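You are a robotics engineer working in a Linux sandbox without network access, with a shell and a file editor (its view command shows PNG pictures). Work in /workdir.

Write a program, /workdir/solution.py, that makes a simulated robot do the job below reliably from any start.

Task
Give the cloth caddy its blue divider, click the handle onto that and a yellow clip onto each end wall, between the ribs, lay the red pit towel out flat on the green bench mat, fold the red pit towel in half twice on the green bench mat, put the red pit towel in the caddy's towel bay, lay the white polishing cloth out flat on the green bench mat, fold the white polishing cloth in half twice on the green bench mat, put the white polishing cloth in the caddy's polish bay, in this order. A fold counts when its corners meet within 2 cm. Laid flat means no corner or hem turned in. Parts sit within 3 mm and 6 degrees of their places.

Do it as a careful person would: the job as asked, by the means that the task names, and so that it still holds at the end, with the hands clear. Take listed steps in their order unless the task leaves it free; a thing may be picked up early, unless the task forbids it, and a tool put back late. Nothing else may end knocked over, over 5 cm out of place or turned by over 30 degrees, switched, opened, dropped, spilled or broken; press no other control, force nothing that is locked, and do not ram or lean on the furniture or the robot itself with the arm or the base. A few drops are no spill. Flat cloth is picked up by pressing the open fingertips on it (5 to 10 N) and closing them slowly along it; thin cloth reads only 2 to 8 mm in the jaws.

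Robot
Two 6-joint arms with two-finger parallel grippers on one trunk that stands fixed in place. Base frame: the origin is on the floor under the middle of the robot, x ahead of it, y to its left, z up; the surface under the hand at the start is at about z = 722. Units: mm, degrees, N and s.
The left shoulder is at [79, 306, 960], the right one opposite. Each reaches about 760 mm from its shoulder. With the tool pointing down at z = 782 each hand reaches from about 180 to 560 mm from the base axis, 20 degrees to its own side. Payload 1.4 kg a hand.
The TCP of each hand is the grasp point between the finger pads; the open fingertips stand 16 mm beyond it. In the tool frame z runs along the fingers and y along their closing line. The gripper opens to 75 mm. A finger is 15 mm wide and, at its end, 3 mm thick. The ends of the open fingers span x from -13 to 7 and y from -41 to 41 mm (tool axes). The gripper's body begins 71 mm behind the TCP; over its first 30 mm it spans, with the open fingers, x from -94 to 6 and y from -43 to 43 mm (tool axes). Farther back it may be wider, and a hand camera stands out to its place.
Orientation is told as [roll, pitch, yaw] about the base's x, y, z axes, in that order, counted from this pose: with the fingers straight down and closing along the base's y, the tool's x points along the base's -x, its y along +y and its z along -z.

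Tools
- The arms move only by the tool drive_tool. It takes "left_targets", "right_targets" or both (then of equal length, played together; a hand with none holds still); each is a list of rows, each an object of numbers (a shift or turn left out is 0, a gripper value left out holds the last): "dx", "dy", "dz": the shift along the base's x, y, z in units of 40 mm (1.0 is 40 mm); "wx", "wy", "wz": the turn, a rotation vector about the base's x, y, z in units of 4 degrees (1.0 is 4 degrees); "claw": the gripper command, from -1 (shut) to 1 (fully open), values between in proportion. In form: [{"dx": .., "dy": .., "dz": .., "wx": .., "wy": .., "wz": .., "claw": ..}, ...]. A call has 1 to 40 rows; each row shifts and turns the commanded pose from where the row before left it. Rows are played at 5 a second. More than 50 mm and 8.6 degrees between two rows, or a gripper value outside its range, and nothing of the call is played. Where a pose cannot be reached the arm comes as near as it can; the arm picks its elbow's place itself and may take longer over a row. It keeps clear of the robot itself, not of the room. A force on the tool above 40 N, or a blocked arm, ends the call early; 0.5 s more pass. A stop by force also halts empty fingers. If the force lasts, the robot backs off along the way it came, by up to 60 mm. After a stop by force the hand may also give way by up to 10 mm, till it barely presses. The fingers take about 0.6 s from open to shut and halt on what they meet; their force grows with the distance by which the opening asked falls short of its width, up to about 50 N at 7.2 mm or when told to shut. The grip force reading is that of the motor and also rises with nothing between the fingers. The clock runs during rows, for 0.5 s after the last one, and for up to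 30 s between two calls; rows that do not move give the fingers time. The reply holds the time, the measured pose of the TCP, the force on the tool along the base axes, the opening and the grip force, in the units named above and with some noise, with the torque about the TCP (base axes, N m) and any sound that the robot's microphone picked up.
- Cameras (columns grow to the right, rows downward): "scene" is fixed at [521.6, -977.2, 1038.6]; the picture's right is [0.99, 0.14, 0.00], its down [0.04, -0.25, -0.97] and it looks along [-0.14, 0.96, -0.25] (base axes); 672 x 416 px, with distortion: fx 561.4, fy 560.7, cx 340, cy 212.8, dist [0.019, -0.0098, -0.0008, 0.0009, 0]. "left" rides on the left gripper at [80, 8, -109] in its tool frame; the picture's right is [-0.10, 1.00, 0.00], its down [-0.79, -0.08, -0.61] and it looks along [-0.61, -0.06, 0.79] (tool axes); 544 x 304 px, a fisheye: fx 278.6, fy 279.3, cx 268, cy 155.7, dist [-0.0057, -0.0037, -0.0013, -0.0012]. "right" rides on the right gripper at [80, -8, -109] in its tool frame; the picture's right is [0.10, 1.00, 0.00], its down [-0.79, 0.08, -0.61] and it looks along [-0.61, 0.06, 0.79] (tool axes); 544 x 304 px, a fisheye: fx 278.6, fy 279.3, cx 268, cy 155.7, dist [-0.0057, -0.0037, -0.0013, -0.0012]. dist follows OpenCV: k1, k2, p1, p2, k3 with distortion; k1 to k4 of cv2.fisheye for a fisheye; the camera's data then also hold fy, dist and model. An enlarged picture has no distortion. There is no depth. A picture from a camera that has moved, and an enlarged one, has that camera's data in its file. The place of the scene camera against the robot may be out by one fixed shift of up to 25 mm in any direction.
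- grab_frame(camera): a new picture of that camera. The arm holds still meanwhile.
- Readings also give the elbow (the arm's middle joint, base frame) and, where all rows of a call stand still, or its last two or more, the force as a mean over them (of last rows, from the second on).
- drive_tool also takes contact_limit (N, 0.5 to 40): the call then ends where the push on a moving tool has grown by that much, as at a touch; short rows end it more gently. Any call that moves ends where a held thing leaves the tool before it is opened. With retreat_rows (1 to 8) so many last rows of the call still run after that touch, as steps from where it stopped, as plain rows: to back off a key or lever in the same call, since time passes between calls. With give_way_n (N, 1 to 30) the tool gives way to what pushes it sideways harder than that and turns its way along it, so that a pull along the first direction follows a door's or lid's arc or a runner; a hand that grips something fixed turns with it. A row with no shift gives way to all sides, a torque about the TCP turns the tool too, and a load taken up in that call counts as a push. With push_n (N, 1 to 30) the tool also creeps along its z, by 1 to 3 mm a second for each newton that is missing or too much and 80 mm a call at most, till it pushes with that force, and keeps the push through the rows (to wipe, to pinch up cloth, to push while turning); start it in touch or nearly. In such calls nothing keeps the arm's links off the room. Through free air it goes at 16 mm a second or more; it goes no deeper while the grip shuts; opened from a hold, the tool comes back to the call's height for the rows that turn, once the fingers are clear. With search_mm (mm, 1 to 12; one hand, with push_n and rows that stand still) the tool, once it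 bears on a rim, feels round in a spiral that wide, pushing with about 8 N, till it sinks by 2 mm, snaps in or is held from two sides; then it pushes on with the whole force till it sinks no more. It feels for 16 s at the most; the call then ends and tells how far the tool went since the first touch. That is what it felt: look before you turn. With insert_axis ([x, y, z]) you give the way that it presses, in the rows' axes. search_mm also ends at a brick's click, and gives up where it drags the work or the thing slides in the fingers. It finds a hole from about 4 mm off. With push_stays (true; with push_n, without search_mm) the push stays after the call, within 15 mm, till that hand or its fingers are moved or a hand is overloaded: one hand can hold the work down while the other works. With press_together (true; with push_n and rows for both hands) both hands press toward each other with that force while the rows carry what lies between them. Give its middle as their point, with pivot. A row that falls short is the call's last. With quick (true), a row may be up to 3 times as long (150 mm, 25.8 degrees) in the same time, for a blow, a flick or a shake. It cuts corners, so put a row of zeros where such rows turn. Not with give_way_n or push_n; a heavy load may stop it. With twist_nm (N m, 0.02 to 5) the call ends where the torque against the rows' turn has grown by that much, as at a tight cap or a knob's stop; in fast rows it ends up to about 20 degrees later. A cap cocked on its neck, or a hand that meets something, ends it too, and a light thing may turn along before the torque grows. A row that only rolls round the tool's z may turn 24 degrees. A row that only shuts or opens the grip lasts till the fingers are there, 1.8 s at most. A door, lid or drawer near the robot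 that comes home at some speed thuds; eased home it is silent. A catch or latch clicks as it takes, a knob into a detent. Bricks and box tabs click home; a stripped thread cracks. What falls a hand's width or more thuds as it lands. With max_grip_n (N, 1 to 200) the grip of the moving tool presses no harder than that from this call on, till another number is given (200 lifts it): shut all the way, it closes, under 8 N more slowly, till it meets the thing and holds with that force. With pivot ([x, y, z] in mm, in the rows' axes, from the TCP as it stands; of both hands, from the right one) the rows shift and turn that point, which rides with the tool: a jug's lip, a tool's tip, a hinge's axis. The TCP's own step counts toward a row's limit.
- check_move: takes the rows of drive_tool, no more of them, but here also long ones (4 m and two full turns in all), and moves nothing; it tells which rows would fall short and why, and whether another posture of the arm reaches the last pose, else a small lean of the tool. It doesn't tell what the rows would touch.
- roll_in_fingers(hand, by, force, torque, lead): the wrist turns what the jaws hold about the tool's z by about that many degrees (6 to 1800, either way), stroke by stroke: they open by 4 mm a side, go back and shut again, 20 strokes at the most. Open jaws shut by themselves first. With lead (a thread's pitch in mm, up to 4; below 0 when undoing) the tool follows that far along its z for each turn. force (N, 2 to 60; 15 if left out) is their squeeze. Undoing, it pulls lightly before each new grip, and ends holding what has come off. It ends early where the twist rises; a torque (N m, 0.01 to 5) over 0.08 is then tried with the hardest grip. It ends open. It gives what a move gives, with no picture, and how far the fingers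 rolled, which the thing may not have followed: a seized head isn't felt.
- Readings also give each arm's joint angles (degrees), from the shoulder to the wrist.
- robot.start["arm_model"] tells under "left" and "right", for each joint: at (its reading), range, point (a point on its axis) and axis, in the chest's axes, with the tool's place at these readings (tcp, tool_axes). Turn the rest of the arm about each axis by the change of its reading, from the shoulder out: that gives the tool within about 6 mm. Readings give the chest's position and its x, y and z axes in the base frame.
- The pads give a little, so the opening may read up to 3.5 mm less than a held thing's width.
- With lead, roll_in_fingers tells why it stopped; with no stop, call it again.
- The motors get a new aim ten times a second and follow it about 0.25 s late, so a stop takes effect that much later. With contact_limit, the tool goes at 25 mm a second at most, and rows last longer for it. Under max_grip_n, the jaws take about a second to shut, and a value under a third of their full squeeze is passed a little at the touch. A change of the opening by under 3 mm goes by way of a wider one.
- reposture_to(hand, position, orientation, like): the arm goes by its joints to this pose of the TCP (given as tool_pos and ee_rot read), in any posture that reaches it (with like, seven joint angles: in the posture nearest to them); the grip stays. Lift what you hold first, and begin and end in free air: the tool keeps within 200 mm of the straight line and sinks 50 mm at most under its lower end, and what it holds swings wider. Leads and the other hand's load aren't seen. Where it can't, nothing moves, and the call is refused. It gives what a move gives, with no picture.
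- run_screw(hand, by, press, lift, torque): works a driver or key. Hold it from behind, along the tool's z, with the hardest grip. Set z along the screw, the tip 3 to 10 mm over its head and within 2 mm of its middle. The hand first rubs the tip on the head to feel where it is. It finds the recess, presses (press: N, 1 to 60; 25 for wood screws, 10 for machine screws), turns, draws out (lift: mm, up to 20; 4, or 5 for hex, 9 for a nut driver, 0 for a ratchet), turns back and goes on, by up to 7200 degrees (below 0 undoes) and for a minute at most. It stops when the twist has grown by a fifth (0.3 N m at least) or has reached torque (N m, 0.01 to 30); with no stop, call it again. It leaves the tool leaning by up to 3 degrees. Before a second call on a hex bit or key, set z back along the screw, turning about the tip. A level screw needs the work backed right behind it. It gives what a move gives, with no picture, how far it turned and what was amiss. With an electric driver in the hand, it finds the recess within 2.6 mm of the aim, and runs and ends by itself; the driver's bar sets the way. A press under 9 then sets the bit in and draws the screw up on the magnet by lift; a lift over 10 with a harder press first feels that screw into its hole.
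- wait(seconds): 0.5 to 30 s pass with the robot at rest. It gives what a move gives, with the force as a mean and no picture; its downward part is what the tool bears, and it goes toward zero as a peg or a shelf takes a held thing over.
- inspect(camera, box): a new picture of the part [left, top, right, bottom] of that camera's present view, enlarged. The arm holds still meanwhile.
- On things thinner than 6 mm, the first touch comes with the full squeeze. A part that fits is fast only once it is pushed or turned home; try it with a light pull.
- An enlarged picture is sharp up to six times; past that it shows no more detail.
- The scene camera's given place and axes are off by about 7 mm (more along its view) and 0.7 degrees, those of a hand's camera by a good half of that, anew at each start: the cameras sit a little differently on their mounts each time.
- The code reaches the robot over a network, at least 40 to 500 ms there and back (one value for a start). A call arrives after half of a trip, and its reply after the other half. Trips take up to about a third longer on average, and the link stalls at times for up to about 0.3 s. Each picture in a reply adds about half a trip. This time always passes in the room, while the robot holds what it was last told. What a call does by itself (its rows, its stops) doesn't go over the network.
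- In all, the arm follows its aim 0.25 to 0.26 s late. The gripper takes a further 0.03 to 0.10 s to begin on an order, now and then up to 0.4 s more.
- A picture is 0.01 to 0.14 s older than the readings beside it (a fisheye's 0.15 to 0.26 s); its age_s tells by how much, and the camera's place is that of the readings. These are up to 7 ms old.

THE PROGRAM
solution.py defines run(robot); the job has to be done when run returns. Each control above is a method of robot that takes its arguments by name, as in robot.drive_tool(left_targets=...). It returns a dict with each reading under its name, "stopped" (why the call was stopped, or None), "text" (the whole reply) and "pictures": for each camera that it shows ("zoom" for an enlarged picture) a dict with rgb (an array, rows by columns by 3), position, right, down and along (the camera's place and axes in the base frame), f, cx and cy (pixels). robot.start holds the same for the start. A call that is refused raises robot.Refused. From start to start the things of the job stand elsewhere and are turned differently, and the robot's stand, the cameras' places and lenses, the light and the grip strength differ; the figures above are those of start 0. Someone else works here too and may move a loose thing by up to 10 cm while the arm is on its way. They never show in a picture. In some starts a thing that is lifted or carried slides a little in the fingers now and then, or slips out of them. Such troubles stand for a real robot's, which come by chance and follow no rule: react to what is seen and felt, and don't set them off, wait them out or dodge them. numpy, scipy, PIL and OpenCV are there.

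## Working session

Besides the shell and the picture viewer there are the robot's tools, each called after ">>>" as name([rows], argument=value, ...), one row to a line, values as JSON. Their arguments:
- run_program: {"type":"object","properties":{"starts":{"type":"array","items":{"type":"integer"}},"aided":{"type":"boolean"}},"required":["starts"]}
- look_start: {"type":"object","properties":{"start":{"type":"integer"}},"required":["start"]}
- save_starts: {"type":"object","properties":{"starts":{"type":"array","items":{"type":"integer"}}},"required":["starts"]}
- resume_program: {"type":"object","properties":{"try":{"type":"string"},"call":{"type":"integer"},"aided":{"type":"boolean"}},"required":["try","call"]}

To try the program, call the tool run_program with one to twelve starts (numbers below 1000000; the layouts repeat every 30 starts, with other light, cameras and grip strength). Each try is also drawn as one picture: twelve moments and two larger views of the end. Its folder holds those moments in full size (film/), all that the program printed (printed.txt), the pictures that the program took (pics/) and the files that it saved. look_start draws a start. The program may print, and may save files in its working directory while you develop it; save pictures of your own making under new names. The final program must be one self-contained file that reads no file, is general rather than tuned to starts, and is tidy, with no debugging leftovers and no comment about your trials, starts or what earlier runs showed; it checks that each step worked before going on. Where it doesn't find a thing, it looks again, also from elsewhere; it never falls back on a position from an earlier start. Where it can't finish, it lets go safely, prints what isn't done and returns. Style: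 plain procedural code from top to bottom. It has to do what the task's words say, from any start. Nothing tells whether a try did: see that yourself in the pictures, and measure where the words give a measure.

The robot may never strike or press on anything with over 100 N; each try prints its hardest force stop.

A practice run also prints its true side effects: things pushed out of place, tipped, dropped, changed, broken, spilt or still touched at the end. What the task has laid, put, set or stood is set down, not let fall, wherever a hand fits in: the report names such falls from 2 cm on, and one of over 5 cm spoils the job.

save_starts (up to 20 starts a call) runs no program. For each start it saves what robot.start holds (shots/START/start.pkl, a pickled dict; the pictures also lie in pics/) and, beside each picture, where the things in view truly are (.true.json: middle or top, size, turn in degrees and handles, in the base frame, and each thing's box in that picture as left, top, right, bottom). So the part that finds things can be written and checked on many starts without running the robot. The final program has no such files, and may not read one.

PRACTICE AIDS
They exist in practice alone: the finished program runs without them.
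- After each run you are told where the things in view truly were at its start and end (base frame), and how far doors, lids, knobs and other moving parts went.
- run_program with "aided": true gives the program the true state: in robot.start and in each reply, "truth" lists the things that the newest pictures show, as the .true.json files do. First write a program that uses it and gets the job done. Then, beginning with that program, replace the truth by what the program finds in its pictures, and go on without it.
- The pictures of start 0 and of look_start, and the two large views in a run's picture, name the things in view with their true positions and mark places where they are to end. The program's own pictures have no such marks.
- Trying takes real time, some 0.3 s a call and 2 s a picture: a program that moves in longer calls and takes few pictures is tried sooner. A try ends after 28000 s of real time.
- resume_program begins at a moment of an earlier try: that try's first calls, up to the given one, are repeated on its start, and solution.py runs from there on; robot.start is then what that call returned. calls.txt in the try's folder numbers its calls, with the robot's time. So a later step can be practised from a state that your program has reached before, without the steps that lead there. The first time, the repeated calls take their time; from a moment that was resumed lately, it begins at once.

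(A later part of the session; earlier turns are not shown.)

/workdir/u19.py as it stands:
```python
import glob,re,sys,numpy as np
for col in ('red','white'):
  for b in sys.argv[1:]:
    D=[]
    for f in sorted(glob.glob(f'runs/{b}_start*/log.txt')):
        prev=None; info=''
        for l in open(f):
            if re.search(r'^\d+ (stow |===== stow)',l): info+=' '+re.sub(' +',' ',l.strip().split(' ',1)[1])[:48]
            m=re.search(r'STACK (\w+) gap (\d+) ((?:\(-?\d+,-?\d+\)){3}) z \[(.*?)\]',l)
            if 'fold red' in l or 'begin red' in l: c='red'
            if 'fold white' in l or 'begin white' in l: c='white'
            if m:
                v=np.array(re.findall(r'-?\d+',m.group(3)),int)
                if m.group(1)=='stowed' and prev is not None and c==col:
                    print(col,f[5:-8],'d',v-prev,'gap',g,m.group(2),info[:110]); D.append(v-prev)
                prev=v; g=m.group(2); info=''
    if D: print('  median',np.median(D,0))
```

```bash
cd /workdir; python3 u19.py 029; for d in runs/029_start*; do echo "#### $d"; grep -E "=====|STACK|GAP|shaken|released" $d/log.txt | cut -c1-170 | head -40; done
```

```text
red 029_start164 d [ -3   3  -7   5 -13   7] gap 16 27  stow 0.0 right [ 0.0 -1.0 0.0] 111.99
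red 029_start164 d [ 4 -8  3 -6 -2 -5] gap 27 33  stow 0.0 right [ 0.0 -1.0 0.0] 116.34
red 029_start164 d [ 5 16 -2  8  1  4] gap 33 35  stow 12.67 right [ 0.0 -1.0 0.0] 122.37
red 029_start175 d [ 1 -5 -1 -7  2 -3] gap 14 13  stow 0.0 right [ 0.0 -1.0 0.0] 110.38
red 029_start175 d [ 2  1 -6 -2 -9 -3] gap 13 20  stow 0.0 right [ 0.0 -1.0 0.0] 109.66
red 029_start175 d [ 3  4  6 -2  6 -2] gap 20 17  stow 2.07 right [ 0.0 -1.0 0.0] 105.44
red 029_start179 d [ 4  0 -2  5  5  3] gap 23 16  stow 0.0 right [-0.0 -1.0 0.0] 112.12
red 029_start179 d [ 1  0 -3  1 -7 -2] gap 16 24  stow 0.0 right [-0.0 -1.0 0.0] 106.91
red 029_start179 d [ 3  4 -3  6  0  7] gap 24 27  stow 10.12 right [-0.0 -1.0 0.0] 110.76
red 029_start205 d [ 3  2 -6  8 -4  3] gap 19 23  stow 0.0 right [ 0.0 -1.0 0.0] 111.86
red 029_start205 d [  1  -3  -2 -10  -1 -12] gap 23 24  stow 0.0 right [ 0.0 -1.0 0.0] 110.94
red 029_start205 d [ 4  2  5  0  0 -2] gap 24 29  stow 2.07 right [ 0.0 -1.0 0.0] 112.08
  median [ 3.   1.5 -2.   0.5 -0.5 -2. ]
white 029_start151 d [-11  16 -10  13 -16  13] gap 19 25  stow 0.0 right [0.0 1.0 0.0] 99.56
white 029_start151 d [  0  -1   8 -14  -1  -7] gap 25 34  stow 0.0 right [0.0 1.0 0.0] 85.25
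white 029_start151 d [-11   7  -5  -3  -8  -6] gap 34 34  stow 7.09 left [0.0 1.0 0.0] 93.97
white 029_start162 d [-6  3 -7  2 -7 11] gap 9 14  stow 0.0 right [0.0 1.0 0.0] 89.24
white 029_start162 d [ -3  -1   1 -10 -11  -3] gap 14 24  stow 0.0 right [0.0 1.0 0.0] 82.04
white 029_start162 d [ 2  2  4 -5 10 -1] gap 24 22  stow 9.93 right [0.0 1.0 0.0] 88.05
white 029_start165 d [14 19 17 16  4 25] gap 13 23  stow 0.0 right [0.0 1.0 0.0] 93.54
white 029_start165 d [-2  1  7 -6 14 -4] gap 23 29  stow 0.0 right [0.0 1.0 0.0] 86.89
white 029_start165 d [-13   3  -7  16  31  32] gap 29 65  stow 5.62 left [0.0 1.0 0.0] 103.26
  median [-3.  3.  1. -3. -1. -1.]
#### runs/029_start151
97 ===== fold white 238.0 (-2, -9)
124 ===== fold2 298.8 40 [56, 56, 4.5, 1, 8]
131 STACK fold gap 18 (-5,-2)(-3,-2)(-18,3) z [ 1 10 21 28] 0.27
137 STACK seen gap 15 (-5,-2)(-2,0)(-13,7) z [ 1  8 19 19] 0.27 est 17 (0,1)(-1,-6)(-1,8)(-11,8)(1,-2)(-13,7) stroke (12,-16)
146 STACK seen gap 17 (5,-14)(10,-14)(3,-11) z [ 1  6 15 16] 0.27 est 25 (0,3)(1,-7)(12,-20)(2,-14)(12,-20)(-3,1) stroke (2,20)
157 STACK seen gap 19 (5,-13)(10,-8)(-2,5) z [ 1  6 17 19] 0.27 est 20 (0,1)(0,-7)(13,-10)(0,6)(13,-10)(-1,5) stroke (2,-4)
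157 GAP 20.22
157 ===== stow 368.2 0 52 0 0
157 STACK before gap 19 (5,-13)(10,-8)(-2,5) z [ 1  6 17 19] 0.27
165 STACK stowed gap 25 (-6,3)(0,5)(-18,18) z [ 1  3 15 19] 0.25
165 ===== stow 390.6 0 28 1 0
165 STACK before gap 25 (-6,3)(0,5)(-18,18) z [ 1  3 15 19] 0.25
173 STACK stowed gap 34 (-6,2)(8,-9)(-19,11) z [ 1 13 18 18] 0.24
173 ===== stow 411.9 0 52 2 1
173 STACK before gap 34 (-6,2)(8,-9)(-19,11) z [ 1 13 18 18] 0.24
179 STACK stowed gap 34 (-17,9)(3,-12)(-27,5) z [ 3  8 19 20] 0.22
#### runs/029_start157
106 ===== fold white 250.9 (-2, -9)
131 ===== fold2 307.1 40 [56, 56, 4.5, 1, 8]
139 STACK fold gap 160 (0,-5)(-15,-13)(-158,20) z [3 4 5 1] 0.34
143 GAP inf
#### runs/029_start162
99 ===== fold white 238.9 (-2, -9)
122 ===== fold2 289.6 40 [56, 56, 4.5, 1, 8]
132 STACK fold gap 23 (7,-1)(1,3)(-16,0) z [ 1  2 17 17] 0.27
137 STACK seen gap 9 (8,-1)(7,4)(-1,1) z [ 1  2  7 15] 0.27 est 6 (2,1)(2,2)(6,2)(-1,5)(6,2)(4,4) stroke (2,-2)
137 GAP 6.89
137 ===== stow 322.8 0 52 0 0
137 STACK before gap 9 (8,-1)(7,4)(-1,1) z [ 1  2  7 15] 0.27
145 STACK stowed gap 14 (2,2)(0,6)(-8,12) z [ 1  3  5 14] 0.26
145 ===== stow 344.1 0 28 1 0
145 STACK before gap 14 (2,2)(0,6)(-8,12) z [ 1  3  5 14] 0.26
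153 STACK stowed gap 24 (-1,1)(1,-4)(-19,9) z [ 1  3  3 15] 0.25
153 ===== stow 364.9 0 52 2 1
153 STACK before gap 24 (-1,1)(1,-4)(-19,9) z [ 1  3  3 15] 0.25
159 STACK stowed gap 22 (1,3)(5,-9)(-9,8) z [ 3  5  5 15] 0.25
#### runs/029_start164
59 ===== fold red 129.1 (-5, -11)
94 ===== fold2 206.3 51 [56, 56, 9, 1.7, 8]
101 STACK fold gap 21 (17,-12)(16,-8)(8,-16) z [ 5  6 11 25] 0.27
104 STACK seen gap 21 (17,-12)(16,-8)(8,-16) z [ 5  6 11 25] 0.27 est 19 (4,0)(13,-13)(18,-13)(10,-16)(18,-13)(15,-10) stroke (-6,12)
113 STACK seen gap 16 (12,-7)(8,1)(-3,-2) z [ 4  8 11 25] 0.27 est 15 (4,-1)(5,-1)(12,-9)(-1,1)(12,-9)(7,0) stroke (0,0)
113 GAP 15.81
113 ===== stow 240.8 0 62 0 0
113 STACK before gap 16 (12,-7)(8,1)(-3,-2) z [ 4  8 11 25] 0.27
121 STACK stowed gap 27 (9,-4)(1,6)(-16,5) z [ 3  8 11 23] 0.27
121 ===== stow 262.0 18 62 1 0
121 STACK before gap 27 (9,-4)(1,6)(-16,5) z [ 3  8 11 23] 0.27
129 STACK stowed gap 33 (13,-12)(4,0)(-18,0) z [ 3  7 10 23] 0.26
129 ===== stow 284.2 18 62 2 1
129 STACK before gap 33 (13,-12)(4,0)(-18,0) z [ 3  7 10 23] 0.26
135 STACK stowed gap 35 (18,4)(2,8)(-17,4) z [ 5  5 11 25] 0.25
#### runs/029_start165
85 ===== fold white 241.1 (-2, -9)
110 ===== fold2 308.0 40 [56, 56, 4.5, 1, 8]
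120 STACK fold gap 17 (-5,-2)(-6,0)(-17,4) z [ 2  3 11 12] 0.26
125 STACK seen gap 14 (-5,-2)(-5,1)(-13,4) z [ 2  3 11 11] 0.26 est 15 (-4,3)(-3,-4)(-4,6)(-14,6)(-1,-3)(-5,2) stroke (10,-10)
132 STACK seen gap 13 (4,-12)(5,-10)(0,-11) z [ 1  3 10 11] 0.26 est 18 (-4,3)(-2,-5)(6,-13)(-2,-7)(6,-13)(-3,0) stroke (4,14)
132 GAP 18.85
132 ===== stow 363.1 0 28 0 0
132 STACK before gap 13 (4,-12)(5,-10)(0,-11) z [ 1  3 10 11] 0.26
140 STACK stowed gap 23 (18,7)(22,6)(4,14) z [ 1  1 10  9] 0.25
140 ===== stow 386.8 0 52 1 0
140 STACK before gap 23 (18,7)(22,6)(4,14) z [ 1  1 10  9] 0.25
148 STACK stowed gap 29 (16,8)(29,0)(18,10) z [13  1 15 23] 0.24
148 ===== stow 410.8 0 28 2 1
148 STACK before gap 29 (16,8)(29,0)(18,10) z [13  1 15 23] 0.24
154 STACK stowed gap 65 (3,11)(22,16)(49,42) z [ 5  3  3 17] 0.21
#### runs/029_start169
#### runs/029_start175
70 ===== fold red 187.1 (-5, -11)
92 ===== fold2 242.5 51 [56, 56, 9, 1.7, 8]
100 STACK fold gap 14 (4,-7)(8,-2)(-6,-2) z [ 3 12 20 27] 0.26
103 STACK seen gap 14 (4,-7)(8,-2)(-6,-2) z [ 3 12 20 27] 0.26 est 16 (-5,1)(2,-6)(10,-4)(-4,-1)(10,-4)(8,-3) stroke (-2,0)
103 GAP 16.2
103 ===== stow 263.5 18 62 0 0
103 STACK before gap 14 (4,-7)(8,-2)(-6,-2) z [ 3 12 20 27] 0.26
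111 STACK stowed gap 13 (5,-12)(7,-9)(-4,-5) z [ 3 10 20 26] 0.27
111 ===== stow 285.4 0 62 1 0
111 STACK before gap 13 (5,-12)(7,-9)(-4,-5) z [ 3 10 20 26] 0.27
119 STACK stowed gap 20 (7,-11)(1,-11)(-13,-8) z [ 3  8 20 27] 0.26
119 ===== stow 307.9 18 62 2 1
119 STACK before gap 20 (7,-11)(1,-11)(-13,-8) z [ 3  8 20 27] 0.26
125 STACK stowed gap 17 (10,-7)(7,-13)(-7,-10) z [ 5 10 23 29] 0.28
#### runs/029_start179
44 ===== fold red 98.9 (-5, -11)
59 ===== fold2 132.4 51 [56, 56, 9, 1.7, 8]
66 STACK fold gap 23 (0,1)(6,1)(-17,2) z [ 4 10 18 24] 0.27
69 STACK seen gap 23 (0,1)(6,1)(-17,2) z [ 4 10 18 24] 0.27 est 24 (-3,3)(-2,1)(7,-2)(-17,4)(7,-2)(5,1) stroke (0,0)
69 GAP 24.37
69 ===== stow 158.6 18 62 0 0
69 STACK before gap 23 (0,1)(6,1)(-17,2) z [ 4 10 18 24] 0.27
77 STACK stowed gap 16 (4,1)(4,6)(-12,5) z [ 3  9 15 22] 0.25
77 ===== stow 181.0 0 62 1 0
77 STACK before gap 16 (4,1)(4,6)(-12,5) z [ 3  9 15 22] 0.25
85 STACK stowed gap 24 (5,1)(1,7)(-19,3) z [ 3  9 15 22] 0.26
85 ===== stow 203.0 18 62 2 1
85 STACK before gap 24 (5,1)(1,7)(-19,3) z [ 3  9 15 22] 0.26
91 STACK stowed gap 27 (8,5)(-2,13)(-19,10) z [ 5 10 15 22] 0.25
#### runs/029_start183
61 ===== fold red 143.0 (-5, -11)
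107 GAP inf
#### runs/029_start205
57 ===== fold red 129.4 (-5, -11)
89 ===== fold2 196.6 51 [56, 56, 9, 1.7, 8]
97 STACK fold gap 19 (7,-5)(11,-3)(-8,0) z [ 3  9 14 23] 0.26
100 STACK seen gap 19 (7,-5)(11,-3)(-8,0) z [ 3  9 14 23] 0.26 est 19 (1,2)(5,-4)(12,-5)(-7,0)(12,-5)(12,-5) stroke (0,0)
100 GAP 19.93
100 ===== stow 219.2 18 62 0 0
100 STACK before gap 19 (7,-5)(11,-3)(-8,0) z [ 3  9 14 23] 0.26
108 STACK stowed gap 23 (10,-3)(5,5)(-12,3) z [ 3 10 12 22] 0.26
108 ===== stow 242.2 0 62 1 0
108 STACK before gap 23 (10,-3)(5,5)(-12,3) z [ 3 10 12 22] 0.26
116 STACK stowed gap 24 (11,-6)(3,-5)(-13,-9) z [ 3 10 16 24] 0.27
116 ===== stow 264.7 18 62 2 1
116 STACK before gap 24 (11,-6)(3,-5)(-13,-9) z [ 3 10 16 24] 0.27
122 STACK stowed gap 29 (15,-4)(8,-5)(-13,-11) z [ 5 11 17 25] 0.27
#### runs/029_start269
32 ===== clip 1
77 released clip felt 0 true [-0.6 -3.5  8.0] 0.0 20
94 shaken clip felt [-0.9  1.1  2.4] true [-0.6  0.5  7.0] -2.0 22
95 shaken clip felt [  0.6 -12.3  10.4] true [-0.6 -0.5  7.0] -2.0 22
96 shaken clip felt [0.3 0.9 2.5] true [-0.6 -0.5  7.0] 0.0 22
110 shaken clip felt [-3.3  2.0  3.9] true [-0.6  0.5  7.0] -2.0 21
111 shaken clip felt [ -1.9 -10.0  12.4] true [-0.6 -0.5  7.0] -2.0 22
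112 shaken clip felt [-2.9  1.3  2.0] true [-0.6  0.5  7.0] -2.0 21
129 shaken clip felt [-2.5  1.1  3.9] true [-0.6  0.5  7.0] -2.0 22
130 shaken clip felt [ -0.4 -12.1  13.4] true [-0.6  0.5  7.0] -2.0 22
131 shaken clip felt [-2.3  0.7  2.8] true [-0.6  0.5  7.0] 0.0 21
144 shaken clip felt [-2.6  2.4  4.5] true [-0.6  0.5  5.0] -1.0 16
145 shaken clip felt [-0.6 -8.4 14.1] true [-0.6  0.5  7.0] 0.0 18
146 shaken clip felt [-2.8  1.6  2.4] true [-0.6  0.5  6.0] -1.0 17
161 ===== mounted
161 ===== clip -1
197 released clip felt 0 true [-0.6 -1.1  0.0] -2.0 0
197 ===== mounted
#### runs/029_start273
26 ===== clip 1
65 released clip felt 0 true [0.3 1.8 7.0] 0.0 22
81 shaken clip felt [0.6 1.7 9.4] true [-0.7  0.8  7.0] 2.0 22
82 shaken clip felt [ 0.7 -1.0 10.2] true [ 0.3 -0.2  7.0] -2.0 19
83 shaken clip felt [ 1.1 -0.7  9.0] true [ 0.3 -0.2  6.0] -1.0 14
95 ===== mounted
95 ===== clip -1
124 released clip felt 0 true [-0.1 -0.6  1.0] 0.0 0
140 shaken clip felt [-3.1  2.2  6.7] true [-0.1  0.4  2.0] 1.0 2
141 shaken clip felt [-5.0 -2.9  6.4] true [-1.1 -0.6  2.0] 1.0 2
142 shaken clip felt [-4.0  1.2  6.2] true [-0.1  0.4  1.0] 1.0 0
155 ===== mounted
```

```bash
cd /workdir; cat build.sh; cat src/z_run.py; cat src/y_begin.py; cat src/e19.py; grep -n "PATIENCE" src/*.py
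```

```text
#!/bin/bash
cd /workdir/src
if [ -n "$1" ]; then (cat [a-d]_*.py y_*.py; sed 's/^def run(/def whole_job(/' z_run.py; cat dbg.py $1.py) > ../solution.py; else cd ..; python3 final.py; fi
def let_everything_go():
    """Sets down on the mat whatever the hands still hold, and takes them clear."""
    S['queue'] = {hand: [] for hand in SIDE}
    for hand in SIDE:
        relax(hand)
    play()
    for carry in list(S['held'].values()):
        set_down(dict(carry, target=(on_mat(0, 80, carry['size'][2] / 2), carry['target'][1])))
    holding = [hand for hand in SIDE if has_cloth(hand)]
    if holding:
        put_back(holding)
    for hand in SIDE:
        park(hand)
        play()


def run(robot):
    begin(robot)
    undone = ['fit the divider', 'fit the handle', 'fit the near clip', 'fit the far clip']
    undone += [f"lay out, fold and stow the {cloth['name']}" for cloth in (TOWEL, POLISHER)]
    try:
        survey()
        clear_way()
        change_to('right')
        calibrate_on('right', 'caddy', [(190, -20, 40)], False)
        for hand, name, end in (('right', 'divider', 0), ('left', 'handle', 0), ('left', 'clip', -1), ('left', 'clip', 1)):
            mount(hand, name, end)
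            note('===== mounted', name, S['reply']['time_s'])
            undone.pop(0)
        S['squeeze'] = 22
        for cloth in (TOWEL, POLISHER):
            put_away(cloth)
            undone.pop(0)
        print('The caddy is assembled and both cloths are in their bays.')
    except (RuntimeError, ValueError, IndexError, cv2.error, robot.Refused) as trouble:
        note_trouble()
        print(f"Stopped: {trouble}. Not done: {', '.join(undone)}.")
    let_everything_go()
def begin(robot):
    S.clear()
    S.update(robot=robot, reply=robot.start, command={}, goal={}, lead={}, trim={}, push={}, fitted=[], aside=[], held={}, snaps=0, squeeze=200, adrift=set(),
             queue={hand: [] for hand in SIDE}, calibration=np.r_[ARM_GUESS, ARM_GUESS, np.zeros(6)],
             covariance=np.diag(np.r_[ARM_SPREAD, ARM_SPREAD, np.ones(6)] ** 2))
    S['claw'] = {hand: opening(hand) for hand in SIDE}
    S['mount'] = {hand: compose(invert(reading(hand)), picture_pose(robot.start['pictures'][hand])) for hand in SIDE}
    S['lens'] = {key: robot.start['pictures']['right'][key] for key in ('f', 'cx', 'cy')}
    for hand in SIDE:
        forget_command(hand)


LIMIT=1400
RED=(175,179,183,164,205)
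CLIP=(269,273)
class Late(Exception): pass
def late(t):
    if time.time()-T0>t or S['reply']['time_s']>t*.7: raise Late()
def draw(n,shape):
    late(1000);log('--- op',n,S['reply']['time_s'])
def trial(cloth):
    S['cloth']=cloth;shape=see_cloth(cloth,on_mat(70,-250));ch=lambda *a:a[RNG.integers(len(a))];red=cloth['springy']
    shape=lay_flat(cloth,shape);log('FLAT');late(1050)
    shape,gap=fold_twice(cloth,shape);log('GAP',float(gap))
    for n in range(4):
        if not MOCK and not(shape['open']<.33 and gaps_now(cloth,2)<60): break
        late(1300);real=time.time()-T0>1130 or n==2 or gaps_now(cloth,2)>28 and not MOCK
        if red: cloth['slide']=18 if real or (n+START)%2 else 0
        else: cloth['release']=(28,52)[(n+START//2)%2]
        log('===== stow',S['reply']['time_s'],cloth['slide'],cloth['release'],n,int(real));note_stack(cloth,'before')
        b=on_mat(np.clip(410-frame('mat')[0][0],-60,25),-50,0)
        stow(cloth,shape,bay_of(cloth) if real else b)
        if real: note_stack(cloth,'stowed');log('SETTLE',settle(cloth));return
        shape=see_cloth(cloth,b,4);note_stack(cloth,'stowed')
_insert,_feel_in,_line_up_over=insert,feel_in,line_up_over
def insert(c):
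    V['bias']=3.2*(1 if c['target'][0][0]>460 else -1)*(1 if START==273 else -1);r=_insert(c);V['bias']=0;return r
def feel_in(c,p,places,force,level):
    if force<8: _feel_in(c,p,[q for q in places if q[1]==0],force,level)
def line_up_over(c,seat): return _line_up_over(c,shifted(seat,np.array([0,V.get('bias',0),0.])))
if MOCK:
    def inspect_seat(n,e): return raised(seat_of(n,e),6)
    _mf=made_fast
    def made_fast(c,e,s): return _mf(c,e,99) or True
    def edge_crosses(*a): V['ec']=V.get('ec',0)+1;return V['ec']==1
def main(robot):
    begin(robot);survey();V.update(draw=draw)
    try:
        S['holder']=((on_mat(190,75,30),np.eye(3)),np.array([30.,180,64]))
        if START in CLIP:
            for e in (1,-1):
                log('===== clip',e)
                try: mount('left','clip',e);log('===== mounted')
                except RuntimeError as x: log('TROUBLE',str(x))
            return
        S['squeeze']=22
        S['fitted']=[((np.array([0,0,746.]),yaw(90)),PLATE),((np.array([0,0,777.]),yaw(90)),TAB),((np.array([0,0,788.]),yaw(90)),SIZE['handle'])]
        if START not in RED: POLISHER['bay']='towel'
        trial(TOWEL if START in RED else POLISHER)
    except Late: log('LATE')
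src/d_cloth.py:4:PATIENCE = 2000.0  # after so many seconds no cloth is laid out anew
src/d_cloth.py:765:        if S['reply']['time_s'] > PATIENCE:
```

```bash
cd /workdir; sed -n 61,110p runs/029_start183/log.txt | cut -c1-220; echo; sed -n 106,150p runs/029_start157/log.txt | cut -c1-200; echo; tail -30 runs/029_start169/log.txt | cut -c1-200
```

```text
70 shut left open 4.5 tilt 12 dir -1 off [22.7 -3.6  5.1] Fz 9.5 24.5
70 shut right open 4.5 tilt 0 dir -1 off [31.1  1.4  6.8] Fz 12.9 25.4
71 lifted [4.6, 4.4] [[117, 137, 5], [118, -119, 4], [-107, -120, 7], [-107, 138, 10]]
72 placed [([62, 124, 20], 4.5), ([65, -104, 21], 4.4)] own [[-46, 137, 3], [-40, -121, 3], [-45, -122, 13], [-48, 136, 15]]
75 locate {'mat': 0.99} [-0.3  0.1 -0.0  0.1  0.0  0.0]
75 SHAPE 0.51 True stray 6.57 [130.7 259.4 131.7 253.6]
75   true open 0.51 top 748.0 own [[-45, 137, 3], [-40, -121, 3], [-46, -122, 13], [-48, 135, 16]] d [258, 6, 257, 3, 259, 256]
76 HEMS est [-16.6   0.1] [-19.1   0.1] true [-3.0 -2.0] [-6.0 -1.0]
76 wipe [('l', [27, 124], [11.0, -11.0], 22), ('r', [27, -108], [26.0, -8.0], 0)]
78   rest 0 [16.8  0.0 10.4] [28.5  0.0 10.8]
79   rest 1 [-11.8  -0.1  12.3] [-5.6 -1.0 12.3]
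82 locate {'mat': 0.99} [-0.1 -0.1 -0.1  0.0  0.0  0.0]
82 SHAPE 0.48 True stray 13.2 [124.6 266.6 120.1 255.6]
82   true open 0.49 top 746.0 own [[-44, 129, 3], [-18, -128, 3], [-11, -135, 14], [-36, 120, 16]] d [258, 9, 256, 12, 266, 248]
83 HEMS est [ 7.1 -7.0] [ 5.4 -7.1] true [ 7.1 -9.7] [ 6.3 -7.6]
83 wipe [('r', [-24, 107], [-18.0, -4.0], 0)]
85   rest 0 [19.5  0.0 12.0]
86   rest 1 [ 2.7 -2.6 11.6]
87   rest 2 [-2.5 -1.5 11.2]
90 locate {'mat': 1.0} [-0.0 -0.1 -0.0  0.0  0.0 -0.0]
90 SHAPE 0.49 True stray 11.79 [128.2 265.1 118.1 260.0]
90   true open 0.5 top 746.0 own [[-47, 128, 3], [-18, -128, 3], [-11, -135, 14], [-57, 115, 16]] d [257, 9, 254, 16, 265, 246]
91 HEMS est [-18.9  -8.0] [ 4.7 -8.7] true [-12.0 -11.2] [ 5.8 -8.0]
91 wipe [('r', [23, 115], [14.0, 1.0], 0)]
93   rest 0 [15.2 -0.0 11.5]
94   rest 1 [-5.4  0.6 12.9]
97 locate {'mat': 0.99} [-0.1 -0.1 -0.0  0.0  0.0 -0.0]
97 SHAPE 0.48 True stray 12.96 [124.8 262.0 120.1 259.0]
97   true open 0.49 top 746.0 own [[-43, 129, 3], [-18, -128, 3], [-16, -132, 14], [-37, 125, 16]] d [258, 4, 257, 7, 262, 253]
98 HEMS est [5.4 2.3] [-7.9  2.1] true [ 5.7 -4.4] [ 1.7 -4.1]
98 wipe [('l', [-23, 117], [-15.0, -14.0], 0), ('r', [55, -112], [15.0, -10.0], 0)]
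100   rest 0 [21.8  0.0 10.7] [19.2  0.0 10.8]
101   rest 1 [ 0.8 -1.8 11.4] [-8.6  2.2 11.8]
104 locate {'mat': 0.99} [-0.0  0.1  0.0  0.0  0.0  0.0]
104 SHAPE 0.5 True stray 16.18 [126.2 269.8 123.2 265.3]
104   true open 0.51 top 743.0 own [[-44, 127, 3], [-18, -128, 3], [-1, -141, 12], [-50, 109, 17]] d [256, 21, 254, 18, 271, 239]
105 HEMS est [-19.4 -14.3] [ 14.7 -16.9] true [ -9.3 -16.5] [ 14.2 -16.0]
107 locate {'mat': 1.0} [ 0.3 -0.1  0.0  0.0  0.0  0.0]
107 SHAPE 0.51 True stray 15.85 [129.2 272.2 123.8 265.7]
107   true open 0.51 top 743.0 own [[-44, 127, 3], [-18, -128, 3], [-1, -141, 12], [-50, 109, 17]] d [256, 21, 254, 18, 271, 239]
107 GAP inf
107 END sim 251.1 real 659.19 cpu 10.29

109 line [-2.0 -0.7]
110 line [-1.9 -1.2]
111 line [-1.9 -1.0]
112 line [-1.9 -0.7]
114 line [-2.1  2.4]
115 line [-0.4  1.5]
116 line [-0.4 -0.3]
117 shut left open 5.7 tilt 12 dir 1 off [25.3 -1.6  5.2] Fz 10.4 20.0
117 shut right open 8.5 tilt 0 dir 1 off [25.1 -1.0  5.0] Fz 12.7 24.0
118 lifted [2.8, 8.2] [[-81, -121, 1], [139, -112, 1], [124, 146, 3], [-76, 134, 11]]
119 placed [([60, 128, 15], 2.7), ([66, -108, 12], 8.2)] own [[-38, -122, 1], [-50, -108, 3], [-30, 150, 2], [-41, 134, 10]]
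122 locate {'mat': 0.99} [-0.2  0.1 -0.1  0.0  0.0 -0.0]
122 SHAPE 0.52 True stray 11.32 [123.7 271.6 136.6 256.2]
122   true open 0.52 top 738.0 own [[-31, -122, 1], [-50, -108, 4], [-30, 150, 1], [-37, 133, 12]] d [23, 258, 18, 255, 272, 241]
123 HEMS est [-9.4 -9.0] [ 15.9 -10.8] true [ -7.0 -17.0] [ 19.0 -14.0]
123 wipe [('l', [40, 128], [7.0, 5.0], 0), ('r', [-24, -106], [-14.0, 9.0], 0)]
125   rest 0 [9.5 0.0 5.5] [17.7  0.0  6.2]
126   rest 1 [-7.4  2.6  6.0] [5.2 2.4 6.6]
127   rest 2 [-7.7  2.7  6.0] [0.9 1.6 6.4]
130 locate {'mat': 0.99} [-0.2  0.0 -0.0  0.0  0.0 -0.0]
130 SHAPE 0.51 True stray 3.7 [129.0 259.5 129.5 261.4]
130   true open 0.51 top 738.0 own [[-44, -110, 4], [-50, -108, 3], [-30, 150, 2], [-22, 142, 14]] d [6, 258, 11, 252, 260, 251]
131 HEMS est [9.7 0.6] [6.7 0.6] true [ 8.7 -7.3] [ 6.2 -1.5]
131 ===== fold2 307.1 40 [56, 56, 4.5, 1, 8]
133 line [-2.2  2.8]
134 line [-1.8  0.3]
135 line [ 0.6 -0.4]
136 shut right open 9.5 tilt 4 dir 85 off [20.8 -7.3  5.5] Fz 9.4 21.4
137 lifted [9.4] [[-45, -108, 5], [-50, -108, 3], [-16, 140, 19], [-12, 122, 43]]
138 placed [([0, -73, 23], 9.4)] own [[-45, -108, 5], [-50, -108, 3], [-68, 50, 1], [-34, -90, 7]] [-2.5 -0.6 -3.4]
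139 STACK fold gap 160 (0,-5)(-15,-13)(-158,20) z [3 4 5 1] 0.34
143 locate {'mat': 0.99} [ 0.0 -0.1 -0.0  0.0  0.0 -0.0]
143 SHAPE 0.34 True stray 12.32 [164.1 207.1 120.8 136.8]
143   true open 0.34 top 755.0 own [[-45, -108, 4], [-50, -108, 3], [-69, 50, 1], [-37, -93, 5]] d [5, 159, 146, 17, 159, 19]
143 GAP inf
143 END sim 339.5 real 881.03 cpu 12.93

92 tips [(1, 0.8), (-1, 0.9), (2, 0.8), (-1, 0.3), (0, 0.4)]
92 pair 0.68 5.78 2 1
94 shut left open 8.5 tilt 44 dir -126 off [14.9  2.1  7.2] Fz 5.8 1.8
94 shut right open 10.0 tilt 0 dir -121 off [12.7 -0.9  5.1] Fz 8.9 1.6
95 lifted [2.8, 2.6] [[64, 49, 1], [146, -118, 25], [-61, -10, 1], [-2, 43, 1]]
97 spread 213.52 45.3 away False 153
98 placed [([-52, 113, 16], 2.7), ([-56, -99, 18], 2.4)] own [[36, 27, 13], [-49, -111, 1], [-32, 140, 1], [46, 113, 21]]
101 locate {'mat': 0.99} [-0.0  0.1 -0.1 -0.0 -0.0 -0.0]
101 SHAPE 0.3 True stray inf [125.5 255.3 125.5 255.3]
101   true open 0.31 top 758.0 own [[35, 29, 12], [-49, -111, 1], [-38, 138, 2], [46, 112, 20]] d [163, 249, 87, 83, 131, 242]
101 --- op 8 294.1
101 tips [(2, 0.7), (1, 0.8), (3, 0.6), (0, 0.9), (1, 0.6), (-1, 0.3), (-1, 0.2)]
101 pair 0.47 7.58 2 1
103 shut left open 13.7 tilt 22 dir -10 off [16.0 -2.0  6.5] Fz 8.8 2.0
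103 shut right open 7.7 tilt 0 dir -83 off [ 8.0 -6.3  7.2] Fz 14.3 8.6
104 lifted [2.2, 2.7] [[30, 34, 9], [-52, -110, 1], [-41, 129, 22], [20, 118, 23]]
106 spread 207.99 8.33 away False 84
107 placed [([-90, 106, 19], 2.1), ([-92, -95, 18], 2.7)] own [[17, 4, 7], [-61, -117, 1], [-87, 119, 24], [-23, 110, 22]]
110 locate {'mat': 1.0} [ 0.0 -0.1  0.0  0.0 -0.0 -0.0]
110 SHAPE 0.33 True stray 21.94 [106.1 264.3 153.6 142.5]
110   true open 0.33 top 758.0 own [[18, 1, 5], [-60, -118, 1], [-91, 121, 8], [-27, 106, 23]] d [142, 241, 65, 114, 162, 226]
110 --- op 9 329.1
112 shut right open 8.9 tilt 0 dir 15 off [11.0  1.1  6.4] Fz 12.0 6.4
113 lifted [3.3] [[10, 12, 4], [-60, -118, 1], [-97, 121, 24], [-40, 105, 23]]
118 locate {'mat': 0.92} [ 0.1  0.0  0.0  0.0  0.0 -0.0]
120 locate {'mat': 0.87} [-0.2 -0.3 -0.1  0.0 -0.0 -0.0]
120 SHAPE 0.26 True stray 21.24 [221.8  94.2 168.4 110.9]
120   true open 0.27 top 773.0 own [[244, -7, -1], [60, -22, 1], [172, -112, 49], [167, -81, 25]] d [184, 143, 31, 106, 127, 122]
120 LATE
120 END sim 359.9 real 1052.72 cpu 15.03
```

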